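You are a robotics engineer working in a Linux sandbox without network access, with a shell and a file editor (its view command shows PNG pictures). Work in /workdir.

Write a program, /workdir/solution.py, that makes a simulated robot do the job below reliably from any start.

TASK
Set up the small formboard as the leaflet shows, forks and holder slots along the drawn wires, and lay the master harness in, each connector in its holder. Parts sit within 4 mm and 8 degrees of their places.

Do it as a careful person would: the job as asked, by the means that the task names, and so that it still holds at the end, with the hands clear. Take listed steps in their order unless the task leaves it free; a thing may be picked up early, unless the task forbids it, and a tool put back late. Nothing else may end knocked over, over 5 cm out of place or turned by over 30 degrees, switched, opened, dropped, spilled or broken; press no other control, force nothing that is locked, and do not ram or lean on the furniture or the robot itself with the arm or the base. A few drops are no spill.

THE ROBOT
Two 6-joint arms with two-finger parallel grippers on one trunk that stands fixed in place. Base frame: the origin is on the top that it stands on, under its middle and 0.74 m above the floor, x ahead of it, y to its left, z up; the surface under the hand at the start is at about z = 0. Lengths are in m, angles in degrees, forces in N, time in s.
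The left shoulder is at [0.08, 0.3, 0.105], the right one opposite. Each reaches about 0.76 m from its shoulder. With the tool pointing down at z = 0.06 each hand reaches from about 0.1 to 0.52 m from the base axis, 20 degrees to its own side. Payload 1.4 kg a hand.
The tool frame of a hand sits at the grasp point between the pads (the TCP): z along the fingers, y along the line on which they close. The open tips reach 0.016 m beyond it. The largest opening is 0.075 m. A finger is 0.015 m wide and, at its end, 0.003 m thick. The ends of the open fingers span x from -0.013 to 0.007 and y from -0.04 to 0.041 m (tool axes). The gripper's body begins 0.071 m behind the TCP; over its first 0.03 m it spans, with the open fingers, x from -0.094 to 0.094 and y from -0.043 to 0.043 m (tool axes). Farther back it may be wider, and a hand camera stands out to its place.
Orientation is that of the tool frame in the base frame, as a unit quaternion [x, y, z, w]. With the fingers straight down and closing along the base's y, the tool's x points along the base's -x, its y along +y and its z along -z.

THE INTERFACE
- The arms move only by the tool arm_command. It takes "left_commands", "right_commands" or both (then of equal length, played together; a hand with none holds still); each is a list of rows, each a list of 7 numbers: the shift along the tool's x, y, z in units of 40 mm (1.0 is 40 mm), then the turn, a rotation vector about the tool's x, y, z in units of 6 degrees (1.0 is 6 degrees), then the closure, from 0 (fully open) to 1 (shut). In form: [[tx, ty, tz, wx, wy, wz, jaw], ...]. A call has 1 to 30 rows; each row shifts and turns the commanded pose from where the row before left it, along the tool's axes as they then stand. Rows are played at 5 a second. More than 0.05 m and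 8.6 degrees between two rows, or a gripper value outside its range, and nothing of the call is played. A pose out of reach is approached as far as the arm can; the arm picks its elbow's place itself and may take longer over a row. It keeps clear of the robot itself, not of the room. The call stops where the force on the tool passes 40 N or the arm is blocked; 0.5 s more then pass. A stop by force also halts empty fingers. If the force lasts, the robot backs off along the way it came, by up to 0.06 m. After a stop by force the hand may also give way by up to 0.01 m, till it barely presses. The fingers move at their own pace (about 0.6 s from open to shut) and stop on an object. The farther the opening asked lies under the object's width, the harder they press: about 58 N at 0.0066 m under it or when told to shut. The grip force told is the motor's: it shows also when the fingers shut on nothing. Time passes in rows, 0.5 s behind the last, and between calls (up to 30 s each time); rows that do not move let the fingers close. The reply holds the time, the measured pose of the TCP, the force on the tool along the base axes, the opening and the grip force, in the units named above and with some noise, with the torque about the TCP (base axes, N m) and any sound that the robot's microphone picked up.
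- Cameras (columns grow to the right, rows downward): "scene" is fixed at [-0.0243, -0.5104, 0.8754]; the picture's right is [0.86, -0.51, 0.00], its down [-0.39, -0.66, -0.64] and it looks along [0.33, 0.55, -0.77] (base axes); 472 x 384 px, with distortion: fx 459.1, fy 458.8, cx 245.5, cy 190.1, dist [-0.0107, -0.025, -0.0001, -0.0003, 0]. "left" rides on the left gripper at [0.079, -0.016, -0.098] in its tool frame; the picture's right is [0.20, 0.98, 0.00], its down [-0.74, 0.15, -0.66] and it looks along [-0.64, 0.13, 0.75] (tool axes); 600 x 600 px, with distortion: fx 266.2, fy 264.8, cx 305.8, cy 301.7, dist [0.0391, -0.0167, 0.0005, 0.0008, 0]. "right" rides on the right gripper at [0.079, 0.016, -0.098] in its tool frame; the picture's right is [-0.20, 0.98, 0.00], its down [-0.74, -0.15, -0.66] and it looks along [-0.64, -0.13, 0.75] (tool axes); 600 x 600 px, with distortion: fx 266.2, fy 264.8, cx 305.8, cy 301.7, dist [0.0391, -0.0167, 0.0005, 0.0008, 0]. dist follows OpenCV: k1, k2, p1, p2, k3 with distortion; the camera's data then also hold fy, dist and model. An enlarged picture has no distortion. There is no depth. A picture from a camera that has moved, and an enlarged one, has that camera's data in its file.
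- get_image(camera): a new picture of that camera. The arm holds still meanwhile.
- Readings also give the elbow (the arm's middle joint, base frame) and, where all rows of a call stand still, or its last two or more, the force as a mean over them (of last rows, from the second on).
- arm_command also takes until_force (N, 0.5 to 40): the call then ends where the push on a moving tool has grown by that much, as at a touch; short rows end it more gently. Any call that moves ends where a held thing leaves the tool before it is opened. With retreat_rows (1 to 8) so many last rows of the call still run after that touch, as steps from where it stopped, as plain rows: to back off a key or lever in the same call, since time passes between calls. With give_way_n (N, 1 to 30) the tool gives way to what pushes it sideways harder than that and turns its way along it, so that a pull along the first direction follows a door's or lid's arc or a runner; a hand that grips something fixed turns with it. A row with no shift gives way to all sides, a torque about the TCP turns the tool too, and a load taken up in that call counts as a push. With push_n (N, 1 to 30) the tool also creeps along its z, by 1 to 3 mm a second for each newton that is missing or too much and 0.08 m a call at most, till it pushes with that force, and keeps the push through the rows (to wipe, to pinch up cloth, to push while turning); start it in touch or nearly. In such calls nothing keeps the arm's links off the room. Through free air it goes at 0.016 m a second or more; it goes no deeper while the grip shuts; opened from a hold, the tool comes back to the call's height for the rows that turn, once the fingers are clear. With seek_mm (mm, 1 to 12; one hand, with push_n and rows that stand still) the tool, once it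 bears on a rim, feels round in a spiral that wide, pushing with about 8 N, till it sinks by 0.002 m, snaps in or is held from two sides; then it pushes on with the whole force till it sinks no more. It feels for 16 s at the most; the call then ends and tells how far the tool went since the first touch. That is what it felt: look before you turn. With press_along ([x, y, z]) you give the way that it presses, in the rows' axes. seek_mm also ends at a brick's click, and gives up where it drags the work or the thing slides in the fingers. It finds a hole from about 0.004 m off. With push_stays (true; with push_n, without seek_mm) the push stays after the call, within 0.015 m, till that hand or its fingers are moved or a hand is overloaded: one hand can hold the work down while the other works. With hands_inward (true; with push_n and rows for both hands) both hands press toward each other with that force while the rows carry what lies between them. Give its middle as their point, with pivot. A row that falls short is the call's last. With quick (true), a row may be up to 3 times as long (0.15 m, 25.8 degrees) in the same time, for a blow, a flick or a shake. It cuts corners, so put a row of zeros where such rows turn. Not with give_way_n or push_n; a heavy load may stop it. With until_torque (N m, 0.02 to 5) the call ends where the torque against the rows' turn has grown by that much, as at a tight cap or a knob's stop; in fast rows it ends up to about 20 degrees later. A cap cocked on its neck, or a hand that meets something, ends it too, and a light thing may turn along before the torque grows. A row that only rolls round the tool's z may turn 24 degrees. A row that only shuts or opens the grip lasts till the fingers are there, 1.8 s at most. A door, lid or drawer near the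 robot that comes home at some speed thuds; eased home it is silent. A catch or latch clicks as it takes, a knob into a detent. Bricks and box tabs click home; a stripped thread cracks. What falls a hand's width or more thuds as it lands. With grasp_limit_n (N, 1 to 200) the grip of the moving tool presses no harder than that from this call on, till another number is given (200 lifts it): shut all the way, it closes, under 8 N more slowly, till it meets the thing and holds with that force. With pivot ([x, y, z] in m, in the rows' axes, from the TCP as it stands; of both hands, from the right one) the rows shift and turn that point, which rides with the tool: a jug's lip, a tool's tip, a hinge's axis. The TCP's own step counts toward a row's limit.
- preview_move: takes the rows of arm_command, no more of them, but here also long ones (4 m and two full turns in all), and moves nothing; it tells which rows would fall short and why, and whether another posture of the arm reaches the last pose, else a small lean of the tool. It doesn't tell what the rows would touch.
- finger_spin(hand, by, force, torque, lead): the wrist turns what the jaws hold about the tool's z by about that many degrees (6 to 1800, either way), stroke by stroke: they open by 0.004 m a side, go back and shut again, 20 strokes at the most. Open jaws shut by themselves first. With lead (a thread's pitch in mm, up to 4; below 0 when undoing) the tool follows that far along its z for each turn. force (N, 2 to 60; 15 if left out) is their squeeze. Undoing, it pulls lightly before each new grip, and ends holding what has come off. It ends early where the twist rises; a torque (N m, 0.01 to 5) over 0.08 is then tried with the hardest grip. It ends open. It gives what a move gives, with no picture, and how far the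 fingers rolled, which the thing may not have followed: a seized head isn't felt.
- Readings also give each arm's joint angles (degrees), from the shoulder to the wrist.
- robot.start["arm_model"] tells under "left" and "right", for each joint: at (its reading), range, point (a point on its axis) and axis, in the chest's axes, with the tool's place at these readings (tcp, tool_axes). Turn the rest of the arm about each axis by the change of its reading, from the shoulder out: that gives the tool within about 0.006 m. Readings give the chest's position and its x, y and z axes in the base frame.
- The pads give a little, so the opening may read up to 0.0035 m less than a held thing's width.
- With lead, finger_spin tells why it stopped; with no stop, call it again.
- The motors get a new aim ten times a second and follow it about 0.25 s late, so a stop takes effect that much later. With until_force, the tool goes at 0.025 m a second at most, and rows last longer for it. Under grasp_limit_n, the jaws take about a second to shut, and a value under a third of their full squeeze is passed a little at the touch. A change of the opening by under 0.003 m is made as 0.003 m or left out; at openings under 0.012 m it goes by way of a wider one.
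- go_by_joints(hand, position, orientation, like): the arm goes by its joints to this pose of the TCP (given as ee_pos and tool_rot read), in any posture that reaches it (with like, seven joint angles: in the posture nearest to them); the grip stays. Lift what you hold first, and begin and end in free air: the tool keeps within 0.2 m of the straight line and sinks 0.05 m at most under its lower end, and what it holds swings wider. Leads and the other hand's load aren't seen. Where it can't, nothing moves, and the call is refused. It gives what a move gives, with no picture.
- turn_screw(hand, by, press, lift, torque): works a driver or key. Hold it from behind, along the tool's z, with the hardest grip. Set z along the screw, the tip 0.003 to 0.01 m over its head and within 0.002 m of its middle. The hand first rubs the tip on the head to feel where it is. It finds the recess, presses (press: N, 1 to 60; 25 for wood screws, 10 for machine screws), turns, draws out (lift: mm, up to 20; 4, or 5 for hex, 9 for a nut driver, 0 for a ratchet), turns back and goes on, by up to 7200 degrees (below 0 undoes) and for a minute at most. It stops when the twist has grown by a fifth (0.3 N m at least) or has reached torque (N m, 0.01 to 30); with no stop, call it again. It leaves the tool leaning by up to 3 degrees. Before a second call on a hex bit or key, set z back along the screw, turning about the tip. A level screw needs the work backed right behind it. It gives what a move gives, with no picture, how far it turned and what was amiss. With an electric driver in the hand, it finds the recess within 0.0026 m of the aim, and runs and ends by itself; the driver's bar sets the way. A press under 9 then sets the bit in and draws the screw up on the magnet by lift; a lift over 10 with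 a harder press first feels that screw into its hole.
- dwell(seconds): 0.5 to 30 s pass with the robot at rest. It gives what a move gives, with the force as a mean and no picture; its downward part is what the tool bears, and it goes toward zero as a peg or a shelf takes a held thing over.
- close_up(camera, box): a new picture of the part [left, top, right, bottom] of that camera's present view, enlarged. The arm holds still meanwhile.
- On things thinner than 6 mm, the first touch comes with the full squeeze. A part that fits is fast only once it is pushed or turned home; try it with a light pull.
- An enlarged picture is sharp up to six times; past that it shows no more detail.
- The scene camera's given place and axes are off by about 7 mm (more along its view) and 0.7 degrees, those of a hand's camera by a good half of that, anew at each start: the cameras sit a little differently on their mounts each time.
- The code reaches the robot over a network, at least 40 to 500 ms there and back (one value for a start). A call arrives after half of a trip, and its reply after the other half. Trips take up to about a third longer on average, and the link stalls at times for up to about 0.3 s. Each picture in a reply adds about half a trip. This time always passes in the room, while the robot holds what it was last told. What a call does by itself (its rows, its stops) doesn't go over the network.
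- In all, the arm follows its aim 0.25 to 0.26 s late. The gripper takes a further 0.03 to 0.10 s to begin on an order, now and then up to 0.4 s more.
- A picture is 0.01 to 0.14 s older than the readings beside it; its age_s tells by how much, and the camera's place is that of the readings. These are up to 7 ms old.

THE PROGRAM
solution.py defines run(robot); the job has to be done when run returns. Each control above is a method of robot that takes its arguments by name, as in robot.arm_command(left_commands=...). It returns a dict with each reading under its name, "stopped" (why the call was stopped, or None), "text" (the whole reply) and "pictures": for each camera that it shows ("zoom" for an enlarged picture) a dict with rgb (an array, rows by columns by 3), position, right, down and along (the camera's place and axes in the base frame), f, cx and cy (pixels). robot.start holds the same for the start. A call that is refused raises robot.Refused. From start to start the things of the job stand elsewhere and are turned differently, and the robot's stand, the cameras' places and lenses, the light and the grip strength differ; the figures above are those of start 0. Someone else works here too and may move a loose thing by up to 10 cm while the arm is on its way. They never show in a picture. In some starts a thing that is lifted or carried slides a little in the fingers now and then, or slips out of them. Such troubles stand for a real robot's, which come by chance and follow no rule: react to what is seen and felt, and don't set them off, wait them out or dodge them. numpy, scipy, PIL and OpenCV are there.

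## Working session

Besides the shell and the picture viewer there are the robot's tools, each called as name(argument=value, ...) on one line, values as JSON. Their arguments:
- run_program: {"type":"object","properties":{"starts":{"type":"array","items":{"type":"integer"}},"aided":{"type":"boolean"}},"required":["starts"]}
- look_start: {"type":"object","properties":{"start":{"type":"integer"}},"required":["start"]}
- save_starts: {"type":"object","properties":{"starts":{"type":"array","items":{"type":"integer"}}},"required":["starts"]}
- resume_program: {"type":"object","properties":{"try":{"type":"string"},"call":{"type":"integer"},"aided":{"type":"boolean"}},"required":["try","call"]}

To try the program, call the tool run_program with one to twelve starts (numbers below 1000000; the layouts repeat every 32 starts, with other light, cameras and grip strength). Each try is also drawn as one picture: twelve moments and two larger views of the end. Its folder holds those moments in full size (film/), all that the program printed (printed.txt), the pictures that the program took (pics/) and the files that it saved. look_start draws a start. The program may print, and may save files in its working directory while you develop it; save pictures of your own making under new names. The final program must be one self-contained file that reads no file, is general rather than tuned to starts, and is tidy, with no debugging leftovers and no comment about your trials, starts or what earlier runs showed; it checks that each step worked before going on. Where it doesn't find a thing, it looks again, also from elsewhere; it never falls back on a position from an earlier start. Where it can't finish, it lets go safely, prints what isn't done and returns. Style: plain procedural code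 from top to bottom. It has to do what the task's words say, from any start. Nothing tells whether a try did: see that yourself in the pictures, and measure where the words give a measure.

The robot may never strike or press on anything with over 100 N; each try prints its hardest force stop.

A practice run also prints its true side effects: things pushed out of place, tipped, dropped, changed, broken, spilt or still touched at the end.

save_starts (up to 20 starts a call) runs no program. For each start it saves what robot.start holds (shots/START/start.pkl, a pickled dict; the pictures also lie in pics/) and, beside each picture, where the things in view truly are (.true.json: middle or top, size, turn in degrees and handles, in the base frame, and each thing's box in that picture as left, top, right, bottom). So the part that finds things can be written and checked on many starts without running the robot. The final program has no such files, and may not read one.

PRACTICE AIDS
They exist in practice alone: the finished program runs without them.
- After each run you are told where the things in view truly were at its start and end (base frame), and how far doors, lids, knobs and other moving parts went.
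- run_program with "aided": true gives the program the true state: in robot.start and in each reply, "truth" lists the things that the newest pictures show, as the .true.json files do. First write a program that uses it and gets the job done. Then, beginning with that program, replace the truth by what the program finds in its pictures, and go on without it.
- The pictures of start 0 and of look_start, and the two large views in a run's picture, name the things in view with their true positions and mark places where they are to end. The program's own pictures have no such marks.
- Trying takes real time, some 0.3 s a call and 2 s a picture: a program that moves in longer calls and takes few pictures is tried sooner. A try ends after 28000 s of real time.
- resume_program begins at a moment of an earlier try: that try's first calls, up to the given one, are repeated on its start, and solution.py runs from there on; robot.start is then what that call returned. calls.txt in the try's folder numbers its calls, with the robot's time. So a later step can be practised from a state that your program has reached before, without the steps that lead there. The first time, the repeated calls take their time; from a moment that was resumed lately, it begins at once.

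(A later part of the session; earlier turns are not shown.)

```bash
cd /workdir/dev; wc -l src/*.py; cat build.py; cat ed.py; cat src/01_head.py src/02_arm.py
```

```text
   107 src/01_head.py
   101 src/02_arm.py
   205 src/03_shapes.py
   235 src/04_vision.py
   124 src/05_parts.py
    99 src/06_clear.py
   157 src/07_move.py
   163 src/08_calibrate.py
   203 src/09_survey.py
   221 src/10_inspect.py
   222 src/11_plan.py
   296 src/12_handle.py
    93 src/19_main.py
  2226 total
"""build.py [tail]  -> solution.py (with dev tail if given); always writes dev/sol.py. Lines ending in '# DEV' are dropped for final."""
import glob,sys
src=''.join(open(f).read() for f in sorted(glob.glob('/workdir/dev/src/*.py')))
open('/workdir/dev/sol.py','w').write(src)
if len(sys.argv)>1:
    if sys.argv[1]!='final':
        src+='\n\n'+open('/workdir/dev/rec.py').read()+'\n\n'+open('/workdir/dev/tails/'+sys.argv[1]+'.py').read()
    else:
        src=''.join(l for l in src.splitlines(True) if not l.rstrip().endswith('# DEV'))
    open('/workdir/solution.py','w').write(src)
def sub(p,a,b):
    p='/workdir/dev/src/'+p; s=open(p).read(); assert s.count(a)==1,(p,a,s.count(a)); open(p,'w').write(s.replace(a,b))
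def swap(p,name,new):
    """replace the top-level function `name` in file p"""
    import re
    p='/workdir/dev/src/'+p; s=open(p).read()
    m=re.search(r'^def '+name+r'\(.*?(?=^\S|\Z)',s.replace('\ndef '+name+'(','\ndef '+name+'(',1),re.S|re.M)
    i=s.index('def '+name+'('); j=i+1
    m=re.search(r'\n\n+(?=\S)|\Z',s[i:]); 
    while m.end()<len(s)-i and s[i+m.end()] in ' ': m=re.search(r'\n\n+(?=\S)|\Z',s[i:],m.end())
    tail=s[i+m.start():]
    open(p,'w').write(s[:i]+new.strip('\n')+(tail if tail.strip() else '\n'))
"""Set up the formboard as its leaflet shows and lay the master harness in.

Both arms first calibrate themselves on the drawing of the board. The hand cameras then find every
part by fitting its shape to the edges in the pictures. A planner picks grasps that clear everything
nearby, by way of a free hole where a part has to be stood up or passed to the other hand. Each part
is measured again in the fingers before it is put in, and looked at afterwards.

Lengths are in metres and angles in radians; tables of sizes are in millimetres. A pose is a 4 x 4
matrix, and a twist is a shift followed by a rotation vector.
"""
import itertools
from types import SimpleNamespace as Record

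import cv2
import numpy as np
from scipy.ndimage import map_coordinates
from scipy.spatial import ConvexHull
from scipy.spatial.transform import Rotation

MM = 0.001
DEG = np.pi / 180
X, Y, Z = 0, 1, 2
UP = np.array([0.0, 0.0, 1.0])


# ---------------------------------------------------------------- poses

def shift(x=0.0, y=0.0, z=0.0):
    x, y, z = np.broadcast_arrays(x, y, z)
    pose = np.tile(np.eye(4), x.shape + (1, 1))
    pose[..., 0, 3], pose[..., 1, 3], pose[..., 2, 3] = x, y, z
    return pose


def turn(axis, angle):
    i, j = (axis + 1) % 3, (axis + 2) % 3
    pose = np.tile(np.eye(4), np.shape(angle) + (1, 1))
    pose[..., i, i] = pose[..., j, j] = np.cos(angle)
    pose[..., j, i] = np.sin(angle)
    pose[..., i, j] = -np.sin(angle)
    return pose


def inverse(pose):
    result = np.array(pose, float)
    result[..., :3, :3] = np.swapaxes(pose[..., :3, :3], -1, -2)
    result[..., :3, 3] = -np.einsum("...ji,...j->...i", pose[..., :3, :3], pose[..., :3, 3])
    return result


def from_twist(twist):
    twist = np.array(twist, float)
    pose = shift(twist[..., 0], twist[..., 1], twist[..., 2])
    turns = Rotation.from_rotvec(twist[..., 3:].reshape(-1, 3)).as_matrix()
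    pose[..., :3, :3] = turns.reshape(twist.shape[:-1] + (3, 3))
    return pose


def to_twist(pose):
    turns = Rotation.from_matrix(pose[..., :3, :3].reshape(-1, 3, 3)).as_rotvec()
    return np.concatenate([pose[..., :3, 3], turns.reshape(pose.shape[:-2] + (3,))], -1)


def twist_map(pose):
    """The matrix that takes a small twist from the axes of this pose to the outer axes."""
    rotation = pose[:3, :3]
    return np.block([[rotation, np.cross(pose[:3, 3], rotation.T).T], [np.zeros((3, 3)), rotation]])


def carry(pose, points):
    return np.asarray(points) @ np.swapaxes(pose[..., :3, :3], -1, -2) + pose[..., None, :3, 3]


def carry_point(pose, point):
    return pose[..., :3, :3] @ np.asarray(point, float) + pose[..., :3, 3]


def length(vectors):
    return np.linalg.norm(vectors, axis=-1)


def unit(vectors):
    return vectors / np.maximum(length(vectors), 1e-12)[..., None]


def pose_gap(first, second):
    """The distance and the angle between two poses."""
    twist = to_twist(inverse(first) @ second)
    return length(twist[..., :3]), length(twist[..., 3:])


def heading(pose):
    return np.arctan2(pose[..., 1, 0], pose[..., 0, 0])


def spread(distance, angle):
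    """The covariance of a pose that is uncertain by this distance and this angle."""
    return np.diag(np.concatenate([np.ones(3) * distance, np.ones(3) * angle]) ** 2)


def grid(*axes):
    return np.stack(np.meshgrid(*axes, indexing="ij"), -1).reshape(-1, len(axes)).T


def points_along(start, end, step):
    count = max(1, int(round(length(np.subtract(end, start)) / step)))
    return start + np.outer((np.arange(count) + 0.5) / count, np.subtract(end, start))


# ---------------------------------------------------------------- the arms

SIDES = ("left", "right")
ARM_BASE = {"left": shift(0.06, 0.3, 0.105), "right": shift(0.06, -0.3, 0.105)}
SHOULDER, UPPER_ARM, FOREARM, WRIST, ELBOW_BEND = 0.02, 0.264, 0.2523, 0.0741, 13.76 * DEG
HAND = shift(0.0439, 0, 0.166)
JOINTS_LOW = np.array([-140, -84, 28, -85, -72, -114]) * DEG
JOINTS_HIGH = np.array([140, 114, 168, 85, 72, 114]) * DEG
FULL_OPENING = 0.075
PARKED = {"left": np.array([20, -35, 110, 80, 0, 0]) * DEG, "right": np.array([-20, -35, 110, 80, 0, 0]) * DEG}

# What calibration finds for an arm: joint offsets, twists of its base and its camera, and sag.
OFFSETS, BASE_TWIST, CAMERA_TWIST, SAG = slice(0, 6), slice(6, 12), slice(12, 18), slice(18, 22)
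ERROR_SIZES = np.array([3 * DEG] * 6 + [0.03, 0.03, 0.01] + [1.2 * DEG, 1.2 * DEG, 3 * DEG]
                       + [5 * MM] * 3 + [0.5 * DEG] * 3 + [0.1 * DEG, 0.2 * DEG, 0.6 * DEG, 0.8 * DEG])
NO_ERRORS = np.zeros(len(ERROR_SIZES))


def joint_errors(joints, errors):
    """How far the joints truly lie from their readings: an offset, and sag under gravity."""
    upper, fore, tool = np.moveaxis(np.cumsum(joints[..., 1:4], -1), -1, 0)
    wrist = 8.8 * np.sin(tool) * (WRIST + 0.06 * np.cos(joints[..., 4]))
    elbow = wrist + 17.7 * FOREARM * np.sin(fore - ELBOW_BEND)
    shoulder = elbow + 28.4 * UPPER_ARM * np.sin(upper)
    swing = 0.53 * np.sin(joints[..., 4]) * np.cos(tool)
    sag = errors[..., SAG] * np.stack([shoulder, elbow, wrist, swing], -1)
    return errors[..., OFFSETS] + np.pad(sag, [(0, 0)] * (sag.ndim - 1) + [(1, 1)])


def link_poses(side, joints, errors):
    """The poses of the upper arm, the forearm, the wrist and the tool."""
    q = np.moveaxis(joints + joint_errors(joints, errors), -1, 0)
    base = ARM_BASE[side] @ from_twist(errors[..., BASE_TWIST])
    upper = base @ turn(Z, q[0]) @ shift(SHOULDER) @ turn(Y, q[1])
    fore = upper @ shift(z=UPPER_ARM) @ turn(Y, q[2] - ELBOW_BEND)
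    wrist = fore @ shift(z=FOREARM) @ turn(Y, q[3] + ELBOW_BEND)
    return upper, fore, wrist, wrist @ shift(z=WRIST) @ turn(X, q[4]) @ turn(Z, q[5]) @ HAND


def tool_pose(side, joints, errors):
    return link_poses(side, joints, errors)[-1]


def solve_joints(side, tool, errors):
    """The joint readings that bring the tool to this pose; NaN where it is too far."""
    hand = inverse(ARM_BASE[side] @ from_twist(errors[BASE_TWIST])) @ tool @ inverse(HAND)
    x, y, z = np.moveaxis(hand[..., :3, 3], -1, 0)
    yaw = np.arctan2(y, x)
    local = turn(Z, -yaw) @ hand
    pitch = np.arctan2(local[..., 0, 2], local[..., 2, 2]) % (2 * np.pi)
    out, up = np.hypot(x, y) - SHOULDER - WRIST * np.sin(pitch), z - WRIST * np.cos(pitch)
    cosine = (out ** 2 + up ** 2 - UPPER_ARM ** 2 - FOREARM ** 2) / (2 * UPPER_ARM * FOREARM)
    elbow = np.arccos(np.where(np.abs(cosine) <= 1, cosine, np.nan))
    upper = np.arctan2(out, up) - np.arctan2(FOREARM * np.sin(elbow), UPPER_ARM + FOREARM * np.cos(elbow))
    joints = np.stack([yaw, upper, elbow + ELBOW_BEND, pitch - upper - elbow - ELBOW_BEND,
                       np.arcsin(np.clip(-local[..., 1, 2], -1, 1)),
                       np.arctan2(local[..., 1, 0], local[..., 1, 1])], -1)
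    return joints - joint_errors(joints - errors[OFFSETS], errors)


def joint_room(joints):
    """The angle left to the nearest end of a joint's range, the elbow's counting less; below zero where out of reach."""
    room = np.minimum((joints - JOINTS_LOW) * [1, 1, 0.35, 1, 1, 1], JOINTS_HIGH - joints).min(-1)
    return np.nan_to_num(room, nan=-1.0)


def read_tool(reply, side):
    pose = shift(*reply[side + "_ee_pos"])
    pose[:3, :3] = Rotation.from_quat(reply[side + "_tool_rot"]).as_matrix()
    return pose


def read_camera(picture):
    pose = shift(*picture["position"])
    axes = np.column_stack([picture["right"], picture["down"], picture["along"]])
    pose[:3, :3] = Rotation.from_matrix(axes).as_matrix()
    return pose


def new_arm(start, side):
    picture = start["pictures"][side]
    return Record(side=side, errors=NO_ERRORS.copy(), opening=start[side + "_width"], load=None,
                  mount=inverse(read_tool(start, side)) @ read_camera(picture),
                  joints=solve_joints(side, read_tool(start, side), NO_ERRORS),
                  lens=Record(f=picture["f"], centre=np.array([picture["cx"], picture["cy"]]),
                              size=picture["rgb"].shape[0]),
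                  doubt=np.diag(ERROR_SIZES ** 2), gain=None, calibrated=False, setbacks=[])


def tool_of(arm, joints=None):
    return tool_pose(arm.side, arm.joints if joints is None else joints, arm.errors)


def mount_of(arm):
    return arm.mount @ from_twist(arm.errors[CAMERA_TWIST])


def joints_for(arm, tool):
    return solve_joints(arm.side, tool, arm.errors)
```

```bash
cd /workdir/dev; cat src/03_shapes.py src/04_vision.py
```

```text
# ---------------------------------------------------------------- shapes

def loft(*levels):
    """The corners of a convex piece from level rectangles (z, x from, x to, y from, y to)."""
    return np.array([(x, y, z) for z, x0, x1, y0, y1 in levels for x in (x0, x1) for y in (y0, y1)]) * MM


def lathe(*levels):
    """The corners of a convex round piece from level circles (z, radius)."""
    angles = np.arange(24) * 15 * DEG
    return np.array([(r * np.cos(a), r * np.sin(a), z) for z, r in levels for a in angles]) * MM


def bevelled(x, y, z, bevel=0.7):
    """The corners of a block with bevelled edges that stands on the origin, from its half sides and its height."""
    u, v = x - bevel, y - bevel
    return loft((0, -u, u, -v, v), (z, -u, u, -v, v),
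                *[(height, *sides) for height in (bevel, z - bevel) for sides in ((-x, x, -v, v), (-u, u, -y, y))])


def mirrored(piece):
    return [piece, piece * [1, -1, 1]]


def piece_planes(pieces):
    """The bounding planes of convex pieces, padded to one array."""
    planes = [np.unique(ConvexHull(piece).equations.round(7), axis=0) for piece in pieces]
    most = max(len(rows) for rows in planes)
    return np.array([np.vstack([rows] + [rows[:1]] * (most - len(rows))) for rows in planes])


def height_over(points, planes):
    """About how far points lie outside convex pieces that are given by their planes; below zero inside."""
    parts = np.array_split(np.reshape(points, (-1, 3)), np.size(points) // 3000 + 1)
    heights = [(planes[..., :3] @ part.T + planes[..., 3:]).max(1).min(0) for part in parts]
    return np.concatenate(heights).reshape(np.shape(points)[:-1])


def solid(body, peg=(), step=1.2 * MM):
    """A shape made of convex pieces, with points along its edges and the two faces at each."""
    pieces = list(body) + list(peg)
    planes = piece_planes(pieces)
    rows = []
    for index, piece in enumerate(pieces):
        hull = ConvexHull(piece)
        for face, corner in itertools.product(range(len(hull.simplices)), range(3)):
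            other = hull.neighbors[face, corner]
            normals = hull.equations[[face, other], :3]
            start, end = piece[np.delete(hull.simplices[face], corner)]
            if other > face and normals[0] @ normals[1] < 0.9995:
                rows += [[*point, *unit(end - start), *normals.ravel(), index < len(body)]
                         for point in points_along(start, end, step)]
    rows = np.array(rows)
    points, along, first, second = (rows[:, i:i + 3] for i in (0, 3, 6, 9))
    covered = np.zeros(len(rows), bool)
    for normal, other in ((first, second), (second, first)):
        inward = -unit(other - normal * np.sum(normal * other, 1)[:, None])
        covered |= height_over(points + (0.05 * normal + 0.15 * inward) * MM, planes) < 0
    free = ~covered
    return Record(pieces=pieces, body=list(body), planes=planes, points=points[free], along=along[free],
                  first=first[free], second=second[free], signed=rows[free, 12] > 0)


def drawing(lines, step=2.5):
    """A flat shape from lines (x, y, x, y, signed) that are darker on their left where signed."""
    rows = []
    for x0, y0, x1, y1, signed in lines:
        start, end = np.array([x0, y0, 0.0]), np.array([x1, y1, 0.0])
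        rows += [[*point * MM, *unit(end - start), signed] for point in points_along(start, end, step)]
    rows = np.array(rows)
    return Record(planes=None, points=rows[:, :3], along=rows[:, 3:6], signed=rows[:, 6] > 0)


def frame_lines(x, y, half_x, half_y, signed=True, corner=1.0, dark_inside=True):
    lines = [(x - half_x + corner, y - half_y, x + half_x - corner, y - half_y),
             (x + half_x, y - half_y + corner, x + half_x, y + half_y - corner),
             (x + half_x - corner, y + half_y, x - half_x + corner, y + half_y),
             (x - half_x, y + half_y - corner, x - half_x, y - half_y + corner)]
    return [(line if dark_inside else line[2:] + line[:2]) + (signed,) for line in lines]


def stroke_lines(x0, y0, x1, y1, half_width):
    dx, dy = unit(np.array([y1 - y0, x0 - x1], float)) * half_width
    return [(x0 + dx, y0 + dy, x1 + dx, y1 + dy, True), (x1 - dx, y1 - dy, x0 - dx, y0 - dy, True)]


def box(pose, low, high):
    """An obstacle: a box between two corners (in mm) in the axes of a pose."""
    low, high = np.multiply(low, MM), np.multiply(high, MM)
    return Record(pose=pose @ shift(*(low + high) / 2), half=(high - low) / 2)


# The board, in its own axes: x along the trunk from white to orange, z up from its top.
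# A place is (kind, x, y, the heading of the wire or of the holder's slot), in the leaflet's steps.
STEPS = [[("fork", -115, 0, 0), ("fork", -35, 0, 0), ("fork", 30, 0, 0), ("fork", 112, 0, 0)],
         [("fork", -70, 38, 90), ("fork", -55, -70, 0), ("fork", 108, 70, 0)],
         [("post", 74, 56, 0), ("post", -14, -56, 0)],
         [("green", -70, 80, -90), ("red", 155, 70, 180), ("white", -160, 0, 0),
          ("orange", 160, 0, 180), ("yellow", -105, -70, 0)]]
PLACES = [place for step in STEPS for place in step]
HOLDERS = [place[0] for place in STEPS[3]]
HARNESS_PLACE = ("harness", 0, 0, 0)
SPARE_HOLES = [(-150, 70), (-10, 70), (70, -60), (140, -70)]
BOARD_TOP, BOARD_HALF = 26.0, (201.0, 121.0)
BLOCK_TOP, BLOCK_HALF = 21.4, (140.0, 88.0)
BLOCK_HOLES = [(x, y) for x in (-112, -56, 0, 56, 112) for y in (-58, 0, 58)]
LEAFLET_WIDTH, LEAFLET_HEIGHT, LEAFLET_DEPTH, LEAFLET_SLOPE = 420.0, 297.0, 193.0, 62 * DEG
HOLE_HALF, PEG_LENGTH = 6.2, 14.3


def board_drawing():
    lines = frame_lines(0, 0, 195, 115, dark_inside=False)
    for kind, x, y, angle in PLACES:
        if kind not in ("post", "white"):
            half = (8.95, 13.9) if kind == "fork" else (21.2, 19.2)
            lines += frame_lines(x, y, *(half[::-1] if angle % 180 else half))
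    for start, end in [(-137, -126), (-104, -74), (-66, -46), (-24, -4), (4, 19), (41, 56), (64, 101), (123, 137)]:
        lines += stroke_lines(start, 0, end, 0, 3.3)
    for branch in [(-70, 5, -70, 27), (-70, 49, -70, 57), (0, -5, 0, -46), (60, 5, 60, 46), (82, 70, 97, 70),
                   (119, 70, 132, 70), (-22, -70, -44, -70), (-66, -70, -82, -70)]:
        lines += stroke_lines(*branch, 2.62)
    return drawing(lines)


def block_drawing():
    lines = frame_lines(0, 0, *BLOCK_HALF, signed=False)
    for x, y in BLOCK_HOLES:
        lines += frame_lines(x, y, HOLE_HALF, HOLE_HALF, signed=False, corner=2.0)
    return drawing(lines, 2.0)


BOARD, BLOCK = board_drawing(), block_drawing()
LEAFLET = drawing([(210, 0, -210, 0, True), (-210, 0, -210, 120, True), (210, 120, 210, 0, True)], 4.0)

# The fingers, in tool axes: their far edge and their thickness from the tip back.
FINGER_Z = np.array([16.0, -11.0, -31.0, -43.0, -51.0, -66.0])
FINGER_BACK = np.array([-6.5, -31.5, -50.0, -70.0, -96.0, -96.0])
FINGER_THICK = np.array([3.0, 7.5, 16.8, 22.3, 26.0, 26.0])
FINGER_FRONT = 6.5


def finger_pieces(opening):
    inner = opening / 2 / MM
    levels = [(z, back, FINGER_FRONT, inner, inner + thick)
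              for z, back, thick in zip(FINGER_Z, FINGER_BACK, FINGER_THICK)]
    return [piece for pair in zip(levels, levels[1:]) for piece in mirrored(loft(*pair))]


def gripper_pieces(opening):
    reach = max(opening / 2 / MM + 26, 43)
    return finger_pieces(opening) + [loft((-63, -96, 8, -reach, reach), (-86, -96, 8, -43, 43)),
                                     loft((-86, -75, -13, -31, 31), (-190, -75, -13, -31, 31))]


def finger_boxes(tool, opening):
    """Boxes that stand for the fingers where they hide something, a little clear of what they hold."""
    inner = opening / 2 / MM + 1
    return [box(tool, (back, y, near), (FINGER_FRONT + 1, y + thick, far))
            for far, near, back, thick in zip(FINGER_Z, FINGER_Z[1:], FINGER_BACK[1:], FINGER_THICK[1:])
            for y in (inner, -inner - thick)]


def box_clearance(centres, radii, obstacles):
    """For each set of balls, how far it stays from the boxes (up to 30 mm; below zero inside)."""
    clearance = np.full(centres.shape[:-2], 0.03)
    centres = centres.astype(np.float32)
    low, high = (centres - radii[:, None]).min(-2) - 0.03, (centres + radii[:, None]).max(-2) + 0.03
    for obstacle in obstacles:
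        middle, extent = obstacle.pose[:3, 3], np.abs(obstacle.pose[:3, :3]) @ obstacle.half
        near = np.all((middle + extent > low) & (middle - extent < high), -1)
        if near.any():
            local = np.abs((centres[near] - np.float32(middle)) @ np.float32(obstacle.pose[:3, :3]))
            x, y, z = np.moveaxis(local - np.float32(obstacle.half), -1, 0)
            outside = np.sqrt(np.maximum(x, 0) ** 2 + np.maximum(y, 0) ** 2 + np.maximum(z, 0) ** 2)
            distance = outside + np.minimum(np.maximum(np.maximum(x, y), z), 0)
            clearance[near] = np.minimum(clearance[near], (distance - radii).min(-1))
    return clearance


def ball_row(start, end, radius, step):
    return [(*point, radius) for point in np.linspace(start, end, int(length(np.subtract(end, start)) / step) + 2)]


def finger_balls():
    """Balls (x, y, z, radius) that fill one finger whose inner face is at y = 0, and points on its edges."""
    balls, z = [], FINGER_Z[0] - 1.5
    while z > FINGER_Z[-1]:
        radius, back = np.interp(-z, -FINGER_Z, FINGER_THICK) / 2, np.interp(-z, -FINGER_Z, FINGER_BACK)
        step = max(4.0, 1.2 * radius)
        balls += ball_row((back + 1.4 * radius, radius, z), (FINGER_FRONT - radius, radius, z), radius, step)
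        z -= step
    for face, edge in itertools.product((0, 1), (FINGER_BACK, np.full(6, FINGER_FRONT))):
        corners = np.column_stack([edge, face * FINGER_THICK, FINGER_Z])
        balls += [ball for pair in zip(corners, corners[1:]) for ball in ball_row(*pair, 0.0, 8.0)]
    return np.unique(np.array(balls), axis=0) * MM


FINGER_BALLS = finger_balls()
LEAST_GAP, THIN = 3.5 * MM, 6 * MM


def both_fingers(opening):
    return np.vstack([(FINGER_BALLS + [0, opening / 2, 0, 0]) * [1, side, 1, 1] for side in (-1, 1)])


# ---------------------------------------------------------------- pictures

CREAM = np.array([190.0, 183.0, 166.0])

# The range of hue and the least saturation of each thing, once the board looks cream.
COLOURS = {"red": (-16, 9, 0.5), "orange": (9, 30, 0.6), "yellow": (33, 58, 0.66), "post": (30, 105, 0.33),
           "green": (112, 155, 0.45), "fork": (203, 240, 0.45), "table": (150, 195, 0.17)}


def take_picture(job, arm, point=None, size=None):
    """A picture from a hand's camera: its whole view, or enlarged to this size around a point."""
    lens, corner, width = arm.lens, np.zeros(2), arm.lens.size
    if point is not None:
        local = carry_point(inverse(tool_of(arm) @ mount_of(arm)), point)
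        width = np.clip(lens.f * size * length(local) / local[2] ** 2, lens.size / 6, lens.size)
        corner = np.clip(lens.centre + lens.f * local[:2] / local[2] - width / 2, 0, lens.size - width)
    frame = [int(value) for value in (*corner, *(corner.astype(int) + int(width)))]
    shot = job.robot.close_up(camera=arm.side, box=frame)["pictures"]["zoom"]
    arm.joints = solve_joints(arm.side, read_camera(shot) @ inverse(arm.mount), NO_ERRORS)
    held = [] if arm.load is None else [carry(arm.load.in_hand, piece) for piece in KINDS[arm.load.kind].shape.pieces]
    return Record(arm=arm, joints=arm.joints, opening=arm.opening, held=held, rgb=shot["rgb"], f=shot["f"],
                  centre=np.array([shot["cx"], shot["cy"]]) - 0.5,
                  postures={side: other.joints for side, other in job.arms.items()})


def camera_of(picture):
    return tool_of(picture.arm, picture.joints) @ mount_of(picture.arm)


def balanced(picture):
    """The picture, smoothed, with the colours set so that the board looks cream."""
    gain = 1.0 if picture.arm.gain is None else picture.arm.gain
    return cv2.GaussianBlur(picture.rgb.astype(np.float32), (0, 0), 0.8) * np.float32(gain)


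def ramp(values, middle, width):
    return np.clip(0.5 + (values - middle) / width, 0, 1)


def colour_signal(picture, kind):
    """How far each pixel has the colour of a thing, from 0 to 1."""
    hue, saturation, value = cv2.split(cv2.cvtColor(balanced(picture), cv2.COLOR_RGB2HSV))
    if kind == "white":
        return ramp(saturation, 0.095, -0.04) * ramp(value, 125, 50)
    if kind == "pale":
        return ramp(saturation, 0.15, -0.08) * ramp(value, 65, 20)
    if kind == "harness":
        return ramp(value, 42, -16)
    low, high, least = COLOURS[kind]
    away = np.abs((hue - (low + high) / 2 + 180) % 360 - 180)
    return ramp(away, (high - low) / 2, -6) * ramp(saturation, least, 0.16) * ramp(value, 22, 12)


def project(view, points):
    """The pixels of points that are given in the camera's axes."""
    return view.centre + view.f * points[..., :2] / np.maximum(points[..., 2:], 0.005)


def pixel_rays(view, pixels):
    return np.concatenate([(pixels - view.centre) / view.f, np.ones(np.shape(pixels)[:-1] + (1,))], -1)


def point_at_height(picture, pixels, height):
    camera = camera_of(picture)
    rays = pixel_rays(picture, pixels) @ camera[:3, :3].T
    return camera[:3, 3] + rays * ((camera[2, 3] - height) / np.maximum(-rays[..., 2:], 0.01))


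def sample(image, pixels, outside=0.0):
    pixels = np.clip(pixels, -9000, 9000).astype(np.float32)
    flat = pixels.reshape(-1, pixels.shape[-2], 2)
    values = cv2.remap(image, flat, None, cv2.INTER_LINEAR, borderValue=(outside,) * 4)
    return values.reshape(pixels.shape[:-1] + image.shape[2:])


def outline(picture, pose, pieces, margin=0):
    """The mask of convex pieces whose pose is given in the camera's axes, grown by some pixels."""
    mask = np.zeros(picture.rgb.shape[:2], np.uint8)
    for piece in pieces:
        local = carry(pose, piece)
        if local[:, 2].max() > 0.01:
            pixels = np.clip(project(picture, local), -8000, 8000)
            cv2.fillConvexPoly(mask, cv2.convexHull((pixels * 8).round().astype(np.int32)), 1, shift=3)
    return grown(mask, margin)


def grown(mask, margin):
    return cv2.distanceTransform((mask == 0).astype(np.uint8), cv2.DIST_L2, 3) <= margin


def box_corners(obstacle):
    return carry(obstacle.pose, np.array(list(itertools.product(*zip(-obstacle.half, obstacle.half)))))


def gripper_mask(picture, margin, with_load=True):
    """Where the camera's own gripper is in a picture; the margin is a length at the fingers."""
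    pieces = gripper_pieces(picture.opening) + picture.held * with_load
    return outline(picture, inverse(mount_of(picture.arm)), pieces, margin * picture.f / 0.125)


def sight_blocked(eye, points, obstacles):
    """Whether a box stands between the eye and each point; both may be arrays."""
    return first_hit(eye, points - eye, obstacles) < 1


def first_hit(eye, ways, obstacles):
    """How many times its own length each way from the eye goes before it meets a box."""
    nearest = np.full(np.broadcast_shapes(np.shape(eye), np.shape(ways))[:-1], np.inf)
    for obstacle in obstacles:
        start, way = (eye - obstacle.pose[:3, 3]) @ obstacle.pose[:3, :3], ways @ obstacle.pose[:3, :3] + 1e-12
        first, second = (-obstacle.half - start) / way, (obstacle.half - start) / way
        enter, leave = np.minimum(first, second).max(-1), np.maximum(first, second).min(-1)
        nearest = np.where((0 < enter) & (enter < leave), np.minimum(nearest, enter), nearest)
    return nearest


def depth_map(picture, obstacles):
    """The depth at which each pixel meets a box, reckoned on a coarse grid."""
    camera, size = camera_of(picture), picture.rgb.shape[0]
    steps = (np.arange(150) + 0.5) * size / 150 - 0.5
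    ways = pixel_rays(picture, np.dstack(np.meshgrid(steps, steps))) @ camera[:3, :3].T
    depth = np.minimum(first_hit(camera[:3, 3], ways, obstacles), 9).astype(np.float32)
    return cv2.resize(depth, (size, size), interpolation=cv2.INTER_NEAREST)


# ---------------------------------------------------------------- fitting shapes to edges

def visible_edges(shape, pose):
    """The edge points of a shape that the camera sees: their indices, the way out, and their sign."""
    eye = inverse(pose)[:3, 3]
    if shape.planes is None:
        return np.arange(len(shape.points)), np.cross(shape.along, UP), shape.signed
    to_eye = unit(eye - shape.points)
    first, second = np.sum(shape.first * to_eye, 1), np.sum(shape.second * to_eye, 1)
    contour = first * second < 0
    crease = (np.minimum(first, second) > 0.12) & (np.sum(shape.first * shape.second, 1) < 0.9)
    index = np.flatnonzero(contour | crease)
    bulge = unit(shape.first[index] + shape.second[index])
    out = unit(np.cross(shape.along[index], to_eye[index]))
    out *= np.where(np.sum(out * bulge, 1) < 0, -1, 1)[:, None]
    start = shape.points[index] + np.where(contour[index, None], 0.25 * out, 0.1 * bulge) * MM
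    height = np.einsum("nk,pfk->npf", start, shape.planes[..., :3]) + shape.planes[..., 3]
    slope = np.einsum("nk,pfk->npf", to_eye[index], shape.planes[..., :3]) + 1e-12
    enter = np.where(slope < 0, -height / slope, -np.inf).max(2)
    leave = np.where(slope > 0, -height / slope, np.inf).min(2)
    crossed = enter < leave
    seen = ~(crossed & (leave > 0)).any(1)
    on_outline = contour[index] & ~crossed[:, :len(shape.body)].any(1) & shape.signed[index]
    return index[seen], out[seen], on_outline[seen]


def edge_view(picture, inside, hidden=False, obstacles=(), alike=False, faintest=0.02):
    """What a fit needs of a picture. Across a signed edge the inside signal falls by about 1, except where all is alike."""
    image = np.dstack([balanced(picture), inside]).astype(np.float32)
    image[hidden] = np.nan
    return Record(image=image, alike=np.zeros(image.shape[:2], np.uint8) + alike, f=picture.f, centre=picture.centre,
                  camera=camera_of(picture), obstacles=obstacles, faintest=faintest)


def measure_edges(view, shape, pose, reach):
    """Look across each visible edge of the shape for the edge in the picture, this many pixels far."""
    local = inverse(view.camera) @ pose
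    index, out, signed = visible_edges(shape, local)
    points, along = shape.points[index], shape.along[index]
    in_camera = carry(local, points)
    pixels = project(view, in_camera)
    tangent = unit(project(view, carry(local, points + 1e-4 * along)) - pixels)
    normal = np.column_stack([tangent[:, 1], -tangent[:, 0]])
    normal *= np.sign(np.sum(normal * (project(view, carry(local, points + 1e-4 * out)) - pixels), 1))[:, None]
    keep = (in_camera[:, 2] > 0.03) & np.isfinite(sample(view.image, pixels[None], np.nan)[0, :, 3])
    keep &= ~sight_blocked(view.camera[:3, 3], carry(pose, points), view.obstacles)
    if keep.sum() < 8:
        return None
    points, pixels, normal, tangent, signed = (a[keep] for a in (points, pixels, normal, tangent, signed))
    signed = signed & (sample(view.alike, (pixels + 2 * normal)[None])[0] == 0)
    steps = np.arange(-np.ceil(reach) - 3, np.ceil(reach) + 3.5)
    across = pixels[:, None] + normal[:, None] * steps[:, None]
    profile = sum(sample(view.image, across + side * tangent[:, None], np.nan) for side in (-1.5, 0, 1.5)) / 3
    slope = np.nan_to_num(length(profile[:, 3:-1, :3] - profile[:, 1:-3, :3]))
    contrast = slope[:, 1:-1] / np.nan_to_num(profile[:, 3:-3, :3].max(2) + 60, nan=60)
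    fall = np.nan_to_num(np.fmax(profile[:, :-6, 3], profile[:, 1:-5, 3]) - np.fmin(profile[:, 6:, 3], profile[:, 5:-1, 3]))
    strength = np.where(signed[:, None], ramp(fall, 0.25, 0.3) * ramp(contrast, view.faintest, 0.03),
                        ramp(contrast, 0.045, 0.05))
    peak = (slope[:, 1:-1] >= slope[:, :-2]) & (slope[:, 1:-1] >= slope[:, 2:])
    appeal = peak * strength * (1 + np.minimum(contrast, 0.3) * 3) * (1 - 0.6 * (steps[3:-3] / (reach + 1)) ** 2)
    rows, best = np.arange(len(points)), appeal.argmax(1)
    before, at, after = (slope[rows, best + k] for k in range(3))
    offset = steps[best + 3] + np.clip(0.5 * (before - after) / np.minimum(before - 2 * at + after, -1e-6), -1, 1)
    weight = (peak * strength)[rows, best]
    return Record(points=points, normal=normal, pixels=pixels, found=pixels + normal * offset[:, None],
                  weight=weight, signed=signed, matched=weight * np.exp(-(offset / 1.8) ** 2))


def edge_equations(view, edges, pose, scale):
    """The normal equations that pull the shape's edges onto those found, for a twist of the shape."""
    local = inverse(view.camera) @ pose
    points = carry(local, edges.points)
    miss = np.sum((edges.found - project(view, points)) * edges.normal, 1)
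    depth = np.maximum(points[:, 2:], 0.005)
    pull = np.column_stack([edges.normal, -np.sum(edges.normal * points[:, :2] / depth, 1)]) * view.f / depth
    pull = pull @ local[:3, :3]
    jacobian = np.hstack([pull, np.cross(edges.points, pull)])
    weight = edges.weight * np.where(edges.signed, 1.0, min(0.5, 1.5 / scale)) / (1 + (miss / scale) ** 2) ** 2 / 4
    return jacobian.T @ (jacobian * weight[:, None]), jacobian.T @ (weight * miss)


def fit_shape(views, shape, pose, covariance, reaches, prior=None, noise=np.zeros((6, 6))):
    """Fit the pose of a shape to pictures, held to a prior pose (the first guess, if none is given).

    Each picture may see the shape off that pose by the given noise. The result has the pose, its
    covariance, what the pictures alone tell of it, and the share of the shape's edges that they show.
    """
    prior, stiffness = pose if prior is None else prior, np.linalg.inv(covariance)
    sights, information = [Record(view=view, pose=pose) for view in views], np.zeros((6, 6))
    for reach in (*reaches, None):
        for sight in sights:
            sight.edges = measure_edges(sight.view, shape, sight.pose, reach or 2)
        sights = [sight for sight in sights if sight.edges is not None]
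        for narrowing in (1.0, 0.5, 0.35) if reach and sights else ():
            for sight in sights:
                told, pull = edge_equations(sight.view, sight.edges, sight.pose, max(reach * narrowing, 1.0))
                softening = np.linalg.inv(np.eye(6) + told @ noise)
                sight.told = softening @ told
                sight.pull = softening @ pull - sight.told @ to_twist(inverse(sight.pose) @ pose)
            information = sum(sight.told for sight in sights)
            pull = sum(sight.pull for sight in sights) + stiffness @ to_twist(inverse(pose) @ prior)
            step = np.linalg.solve(information + stiffness, pull)
            pose = pose @ from_twist(step)
            for sight in sights:
                sight.pose = pose @ from_twist(noise @ (sight.pull - sight.told @ step))
    matched = np.concatenate([[0]] + [sight.edges.matched for sight in sights])
    return Record(pose=pose, information=information, covariance=np.linalg.inv(information + stiffness),
                  sights=sights, match=matched.mean(), count=matched.sum())
```

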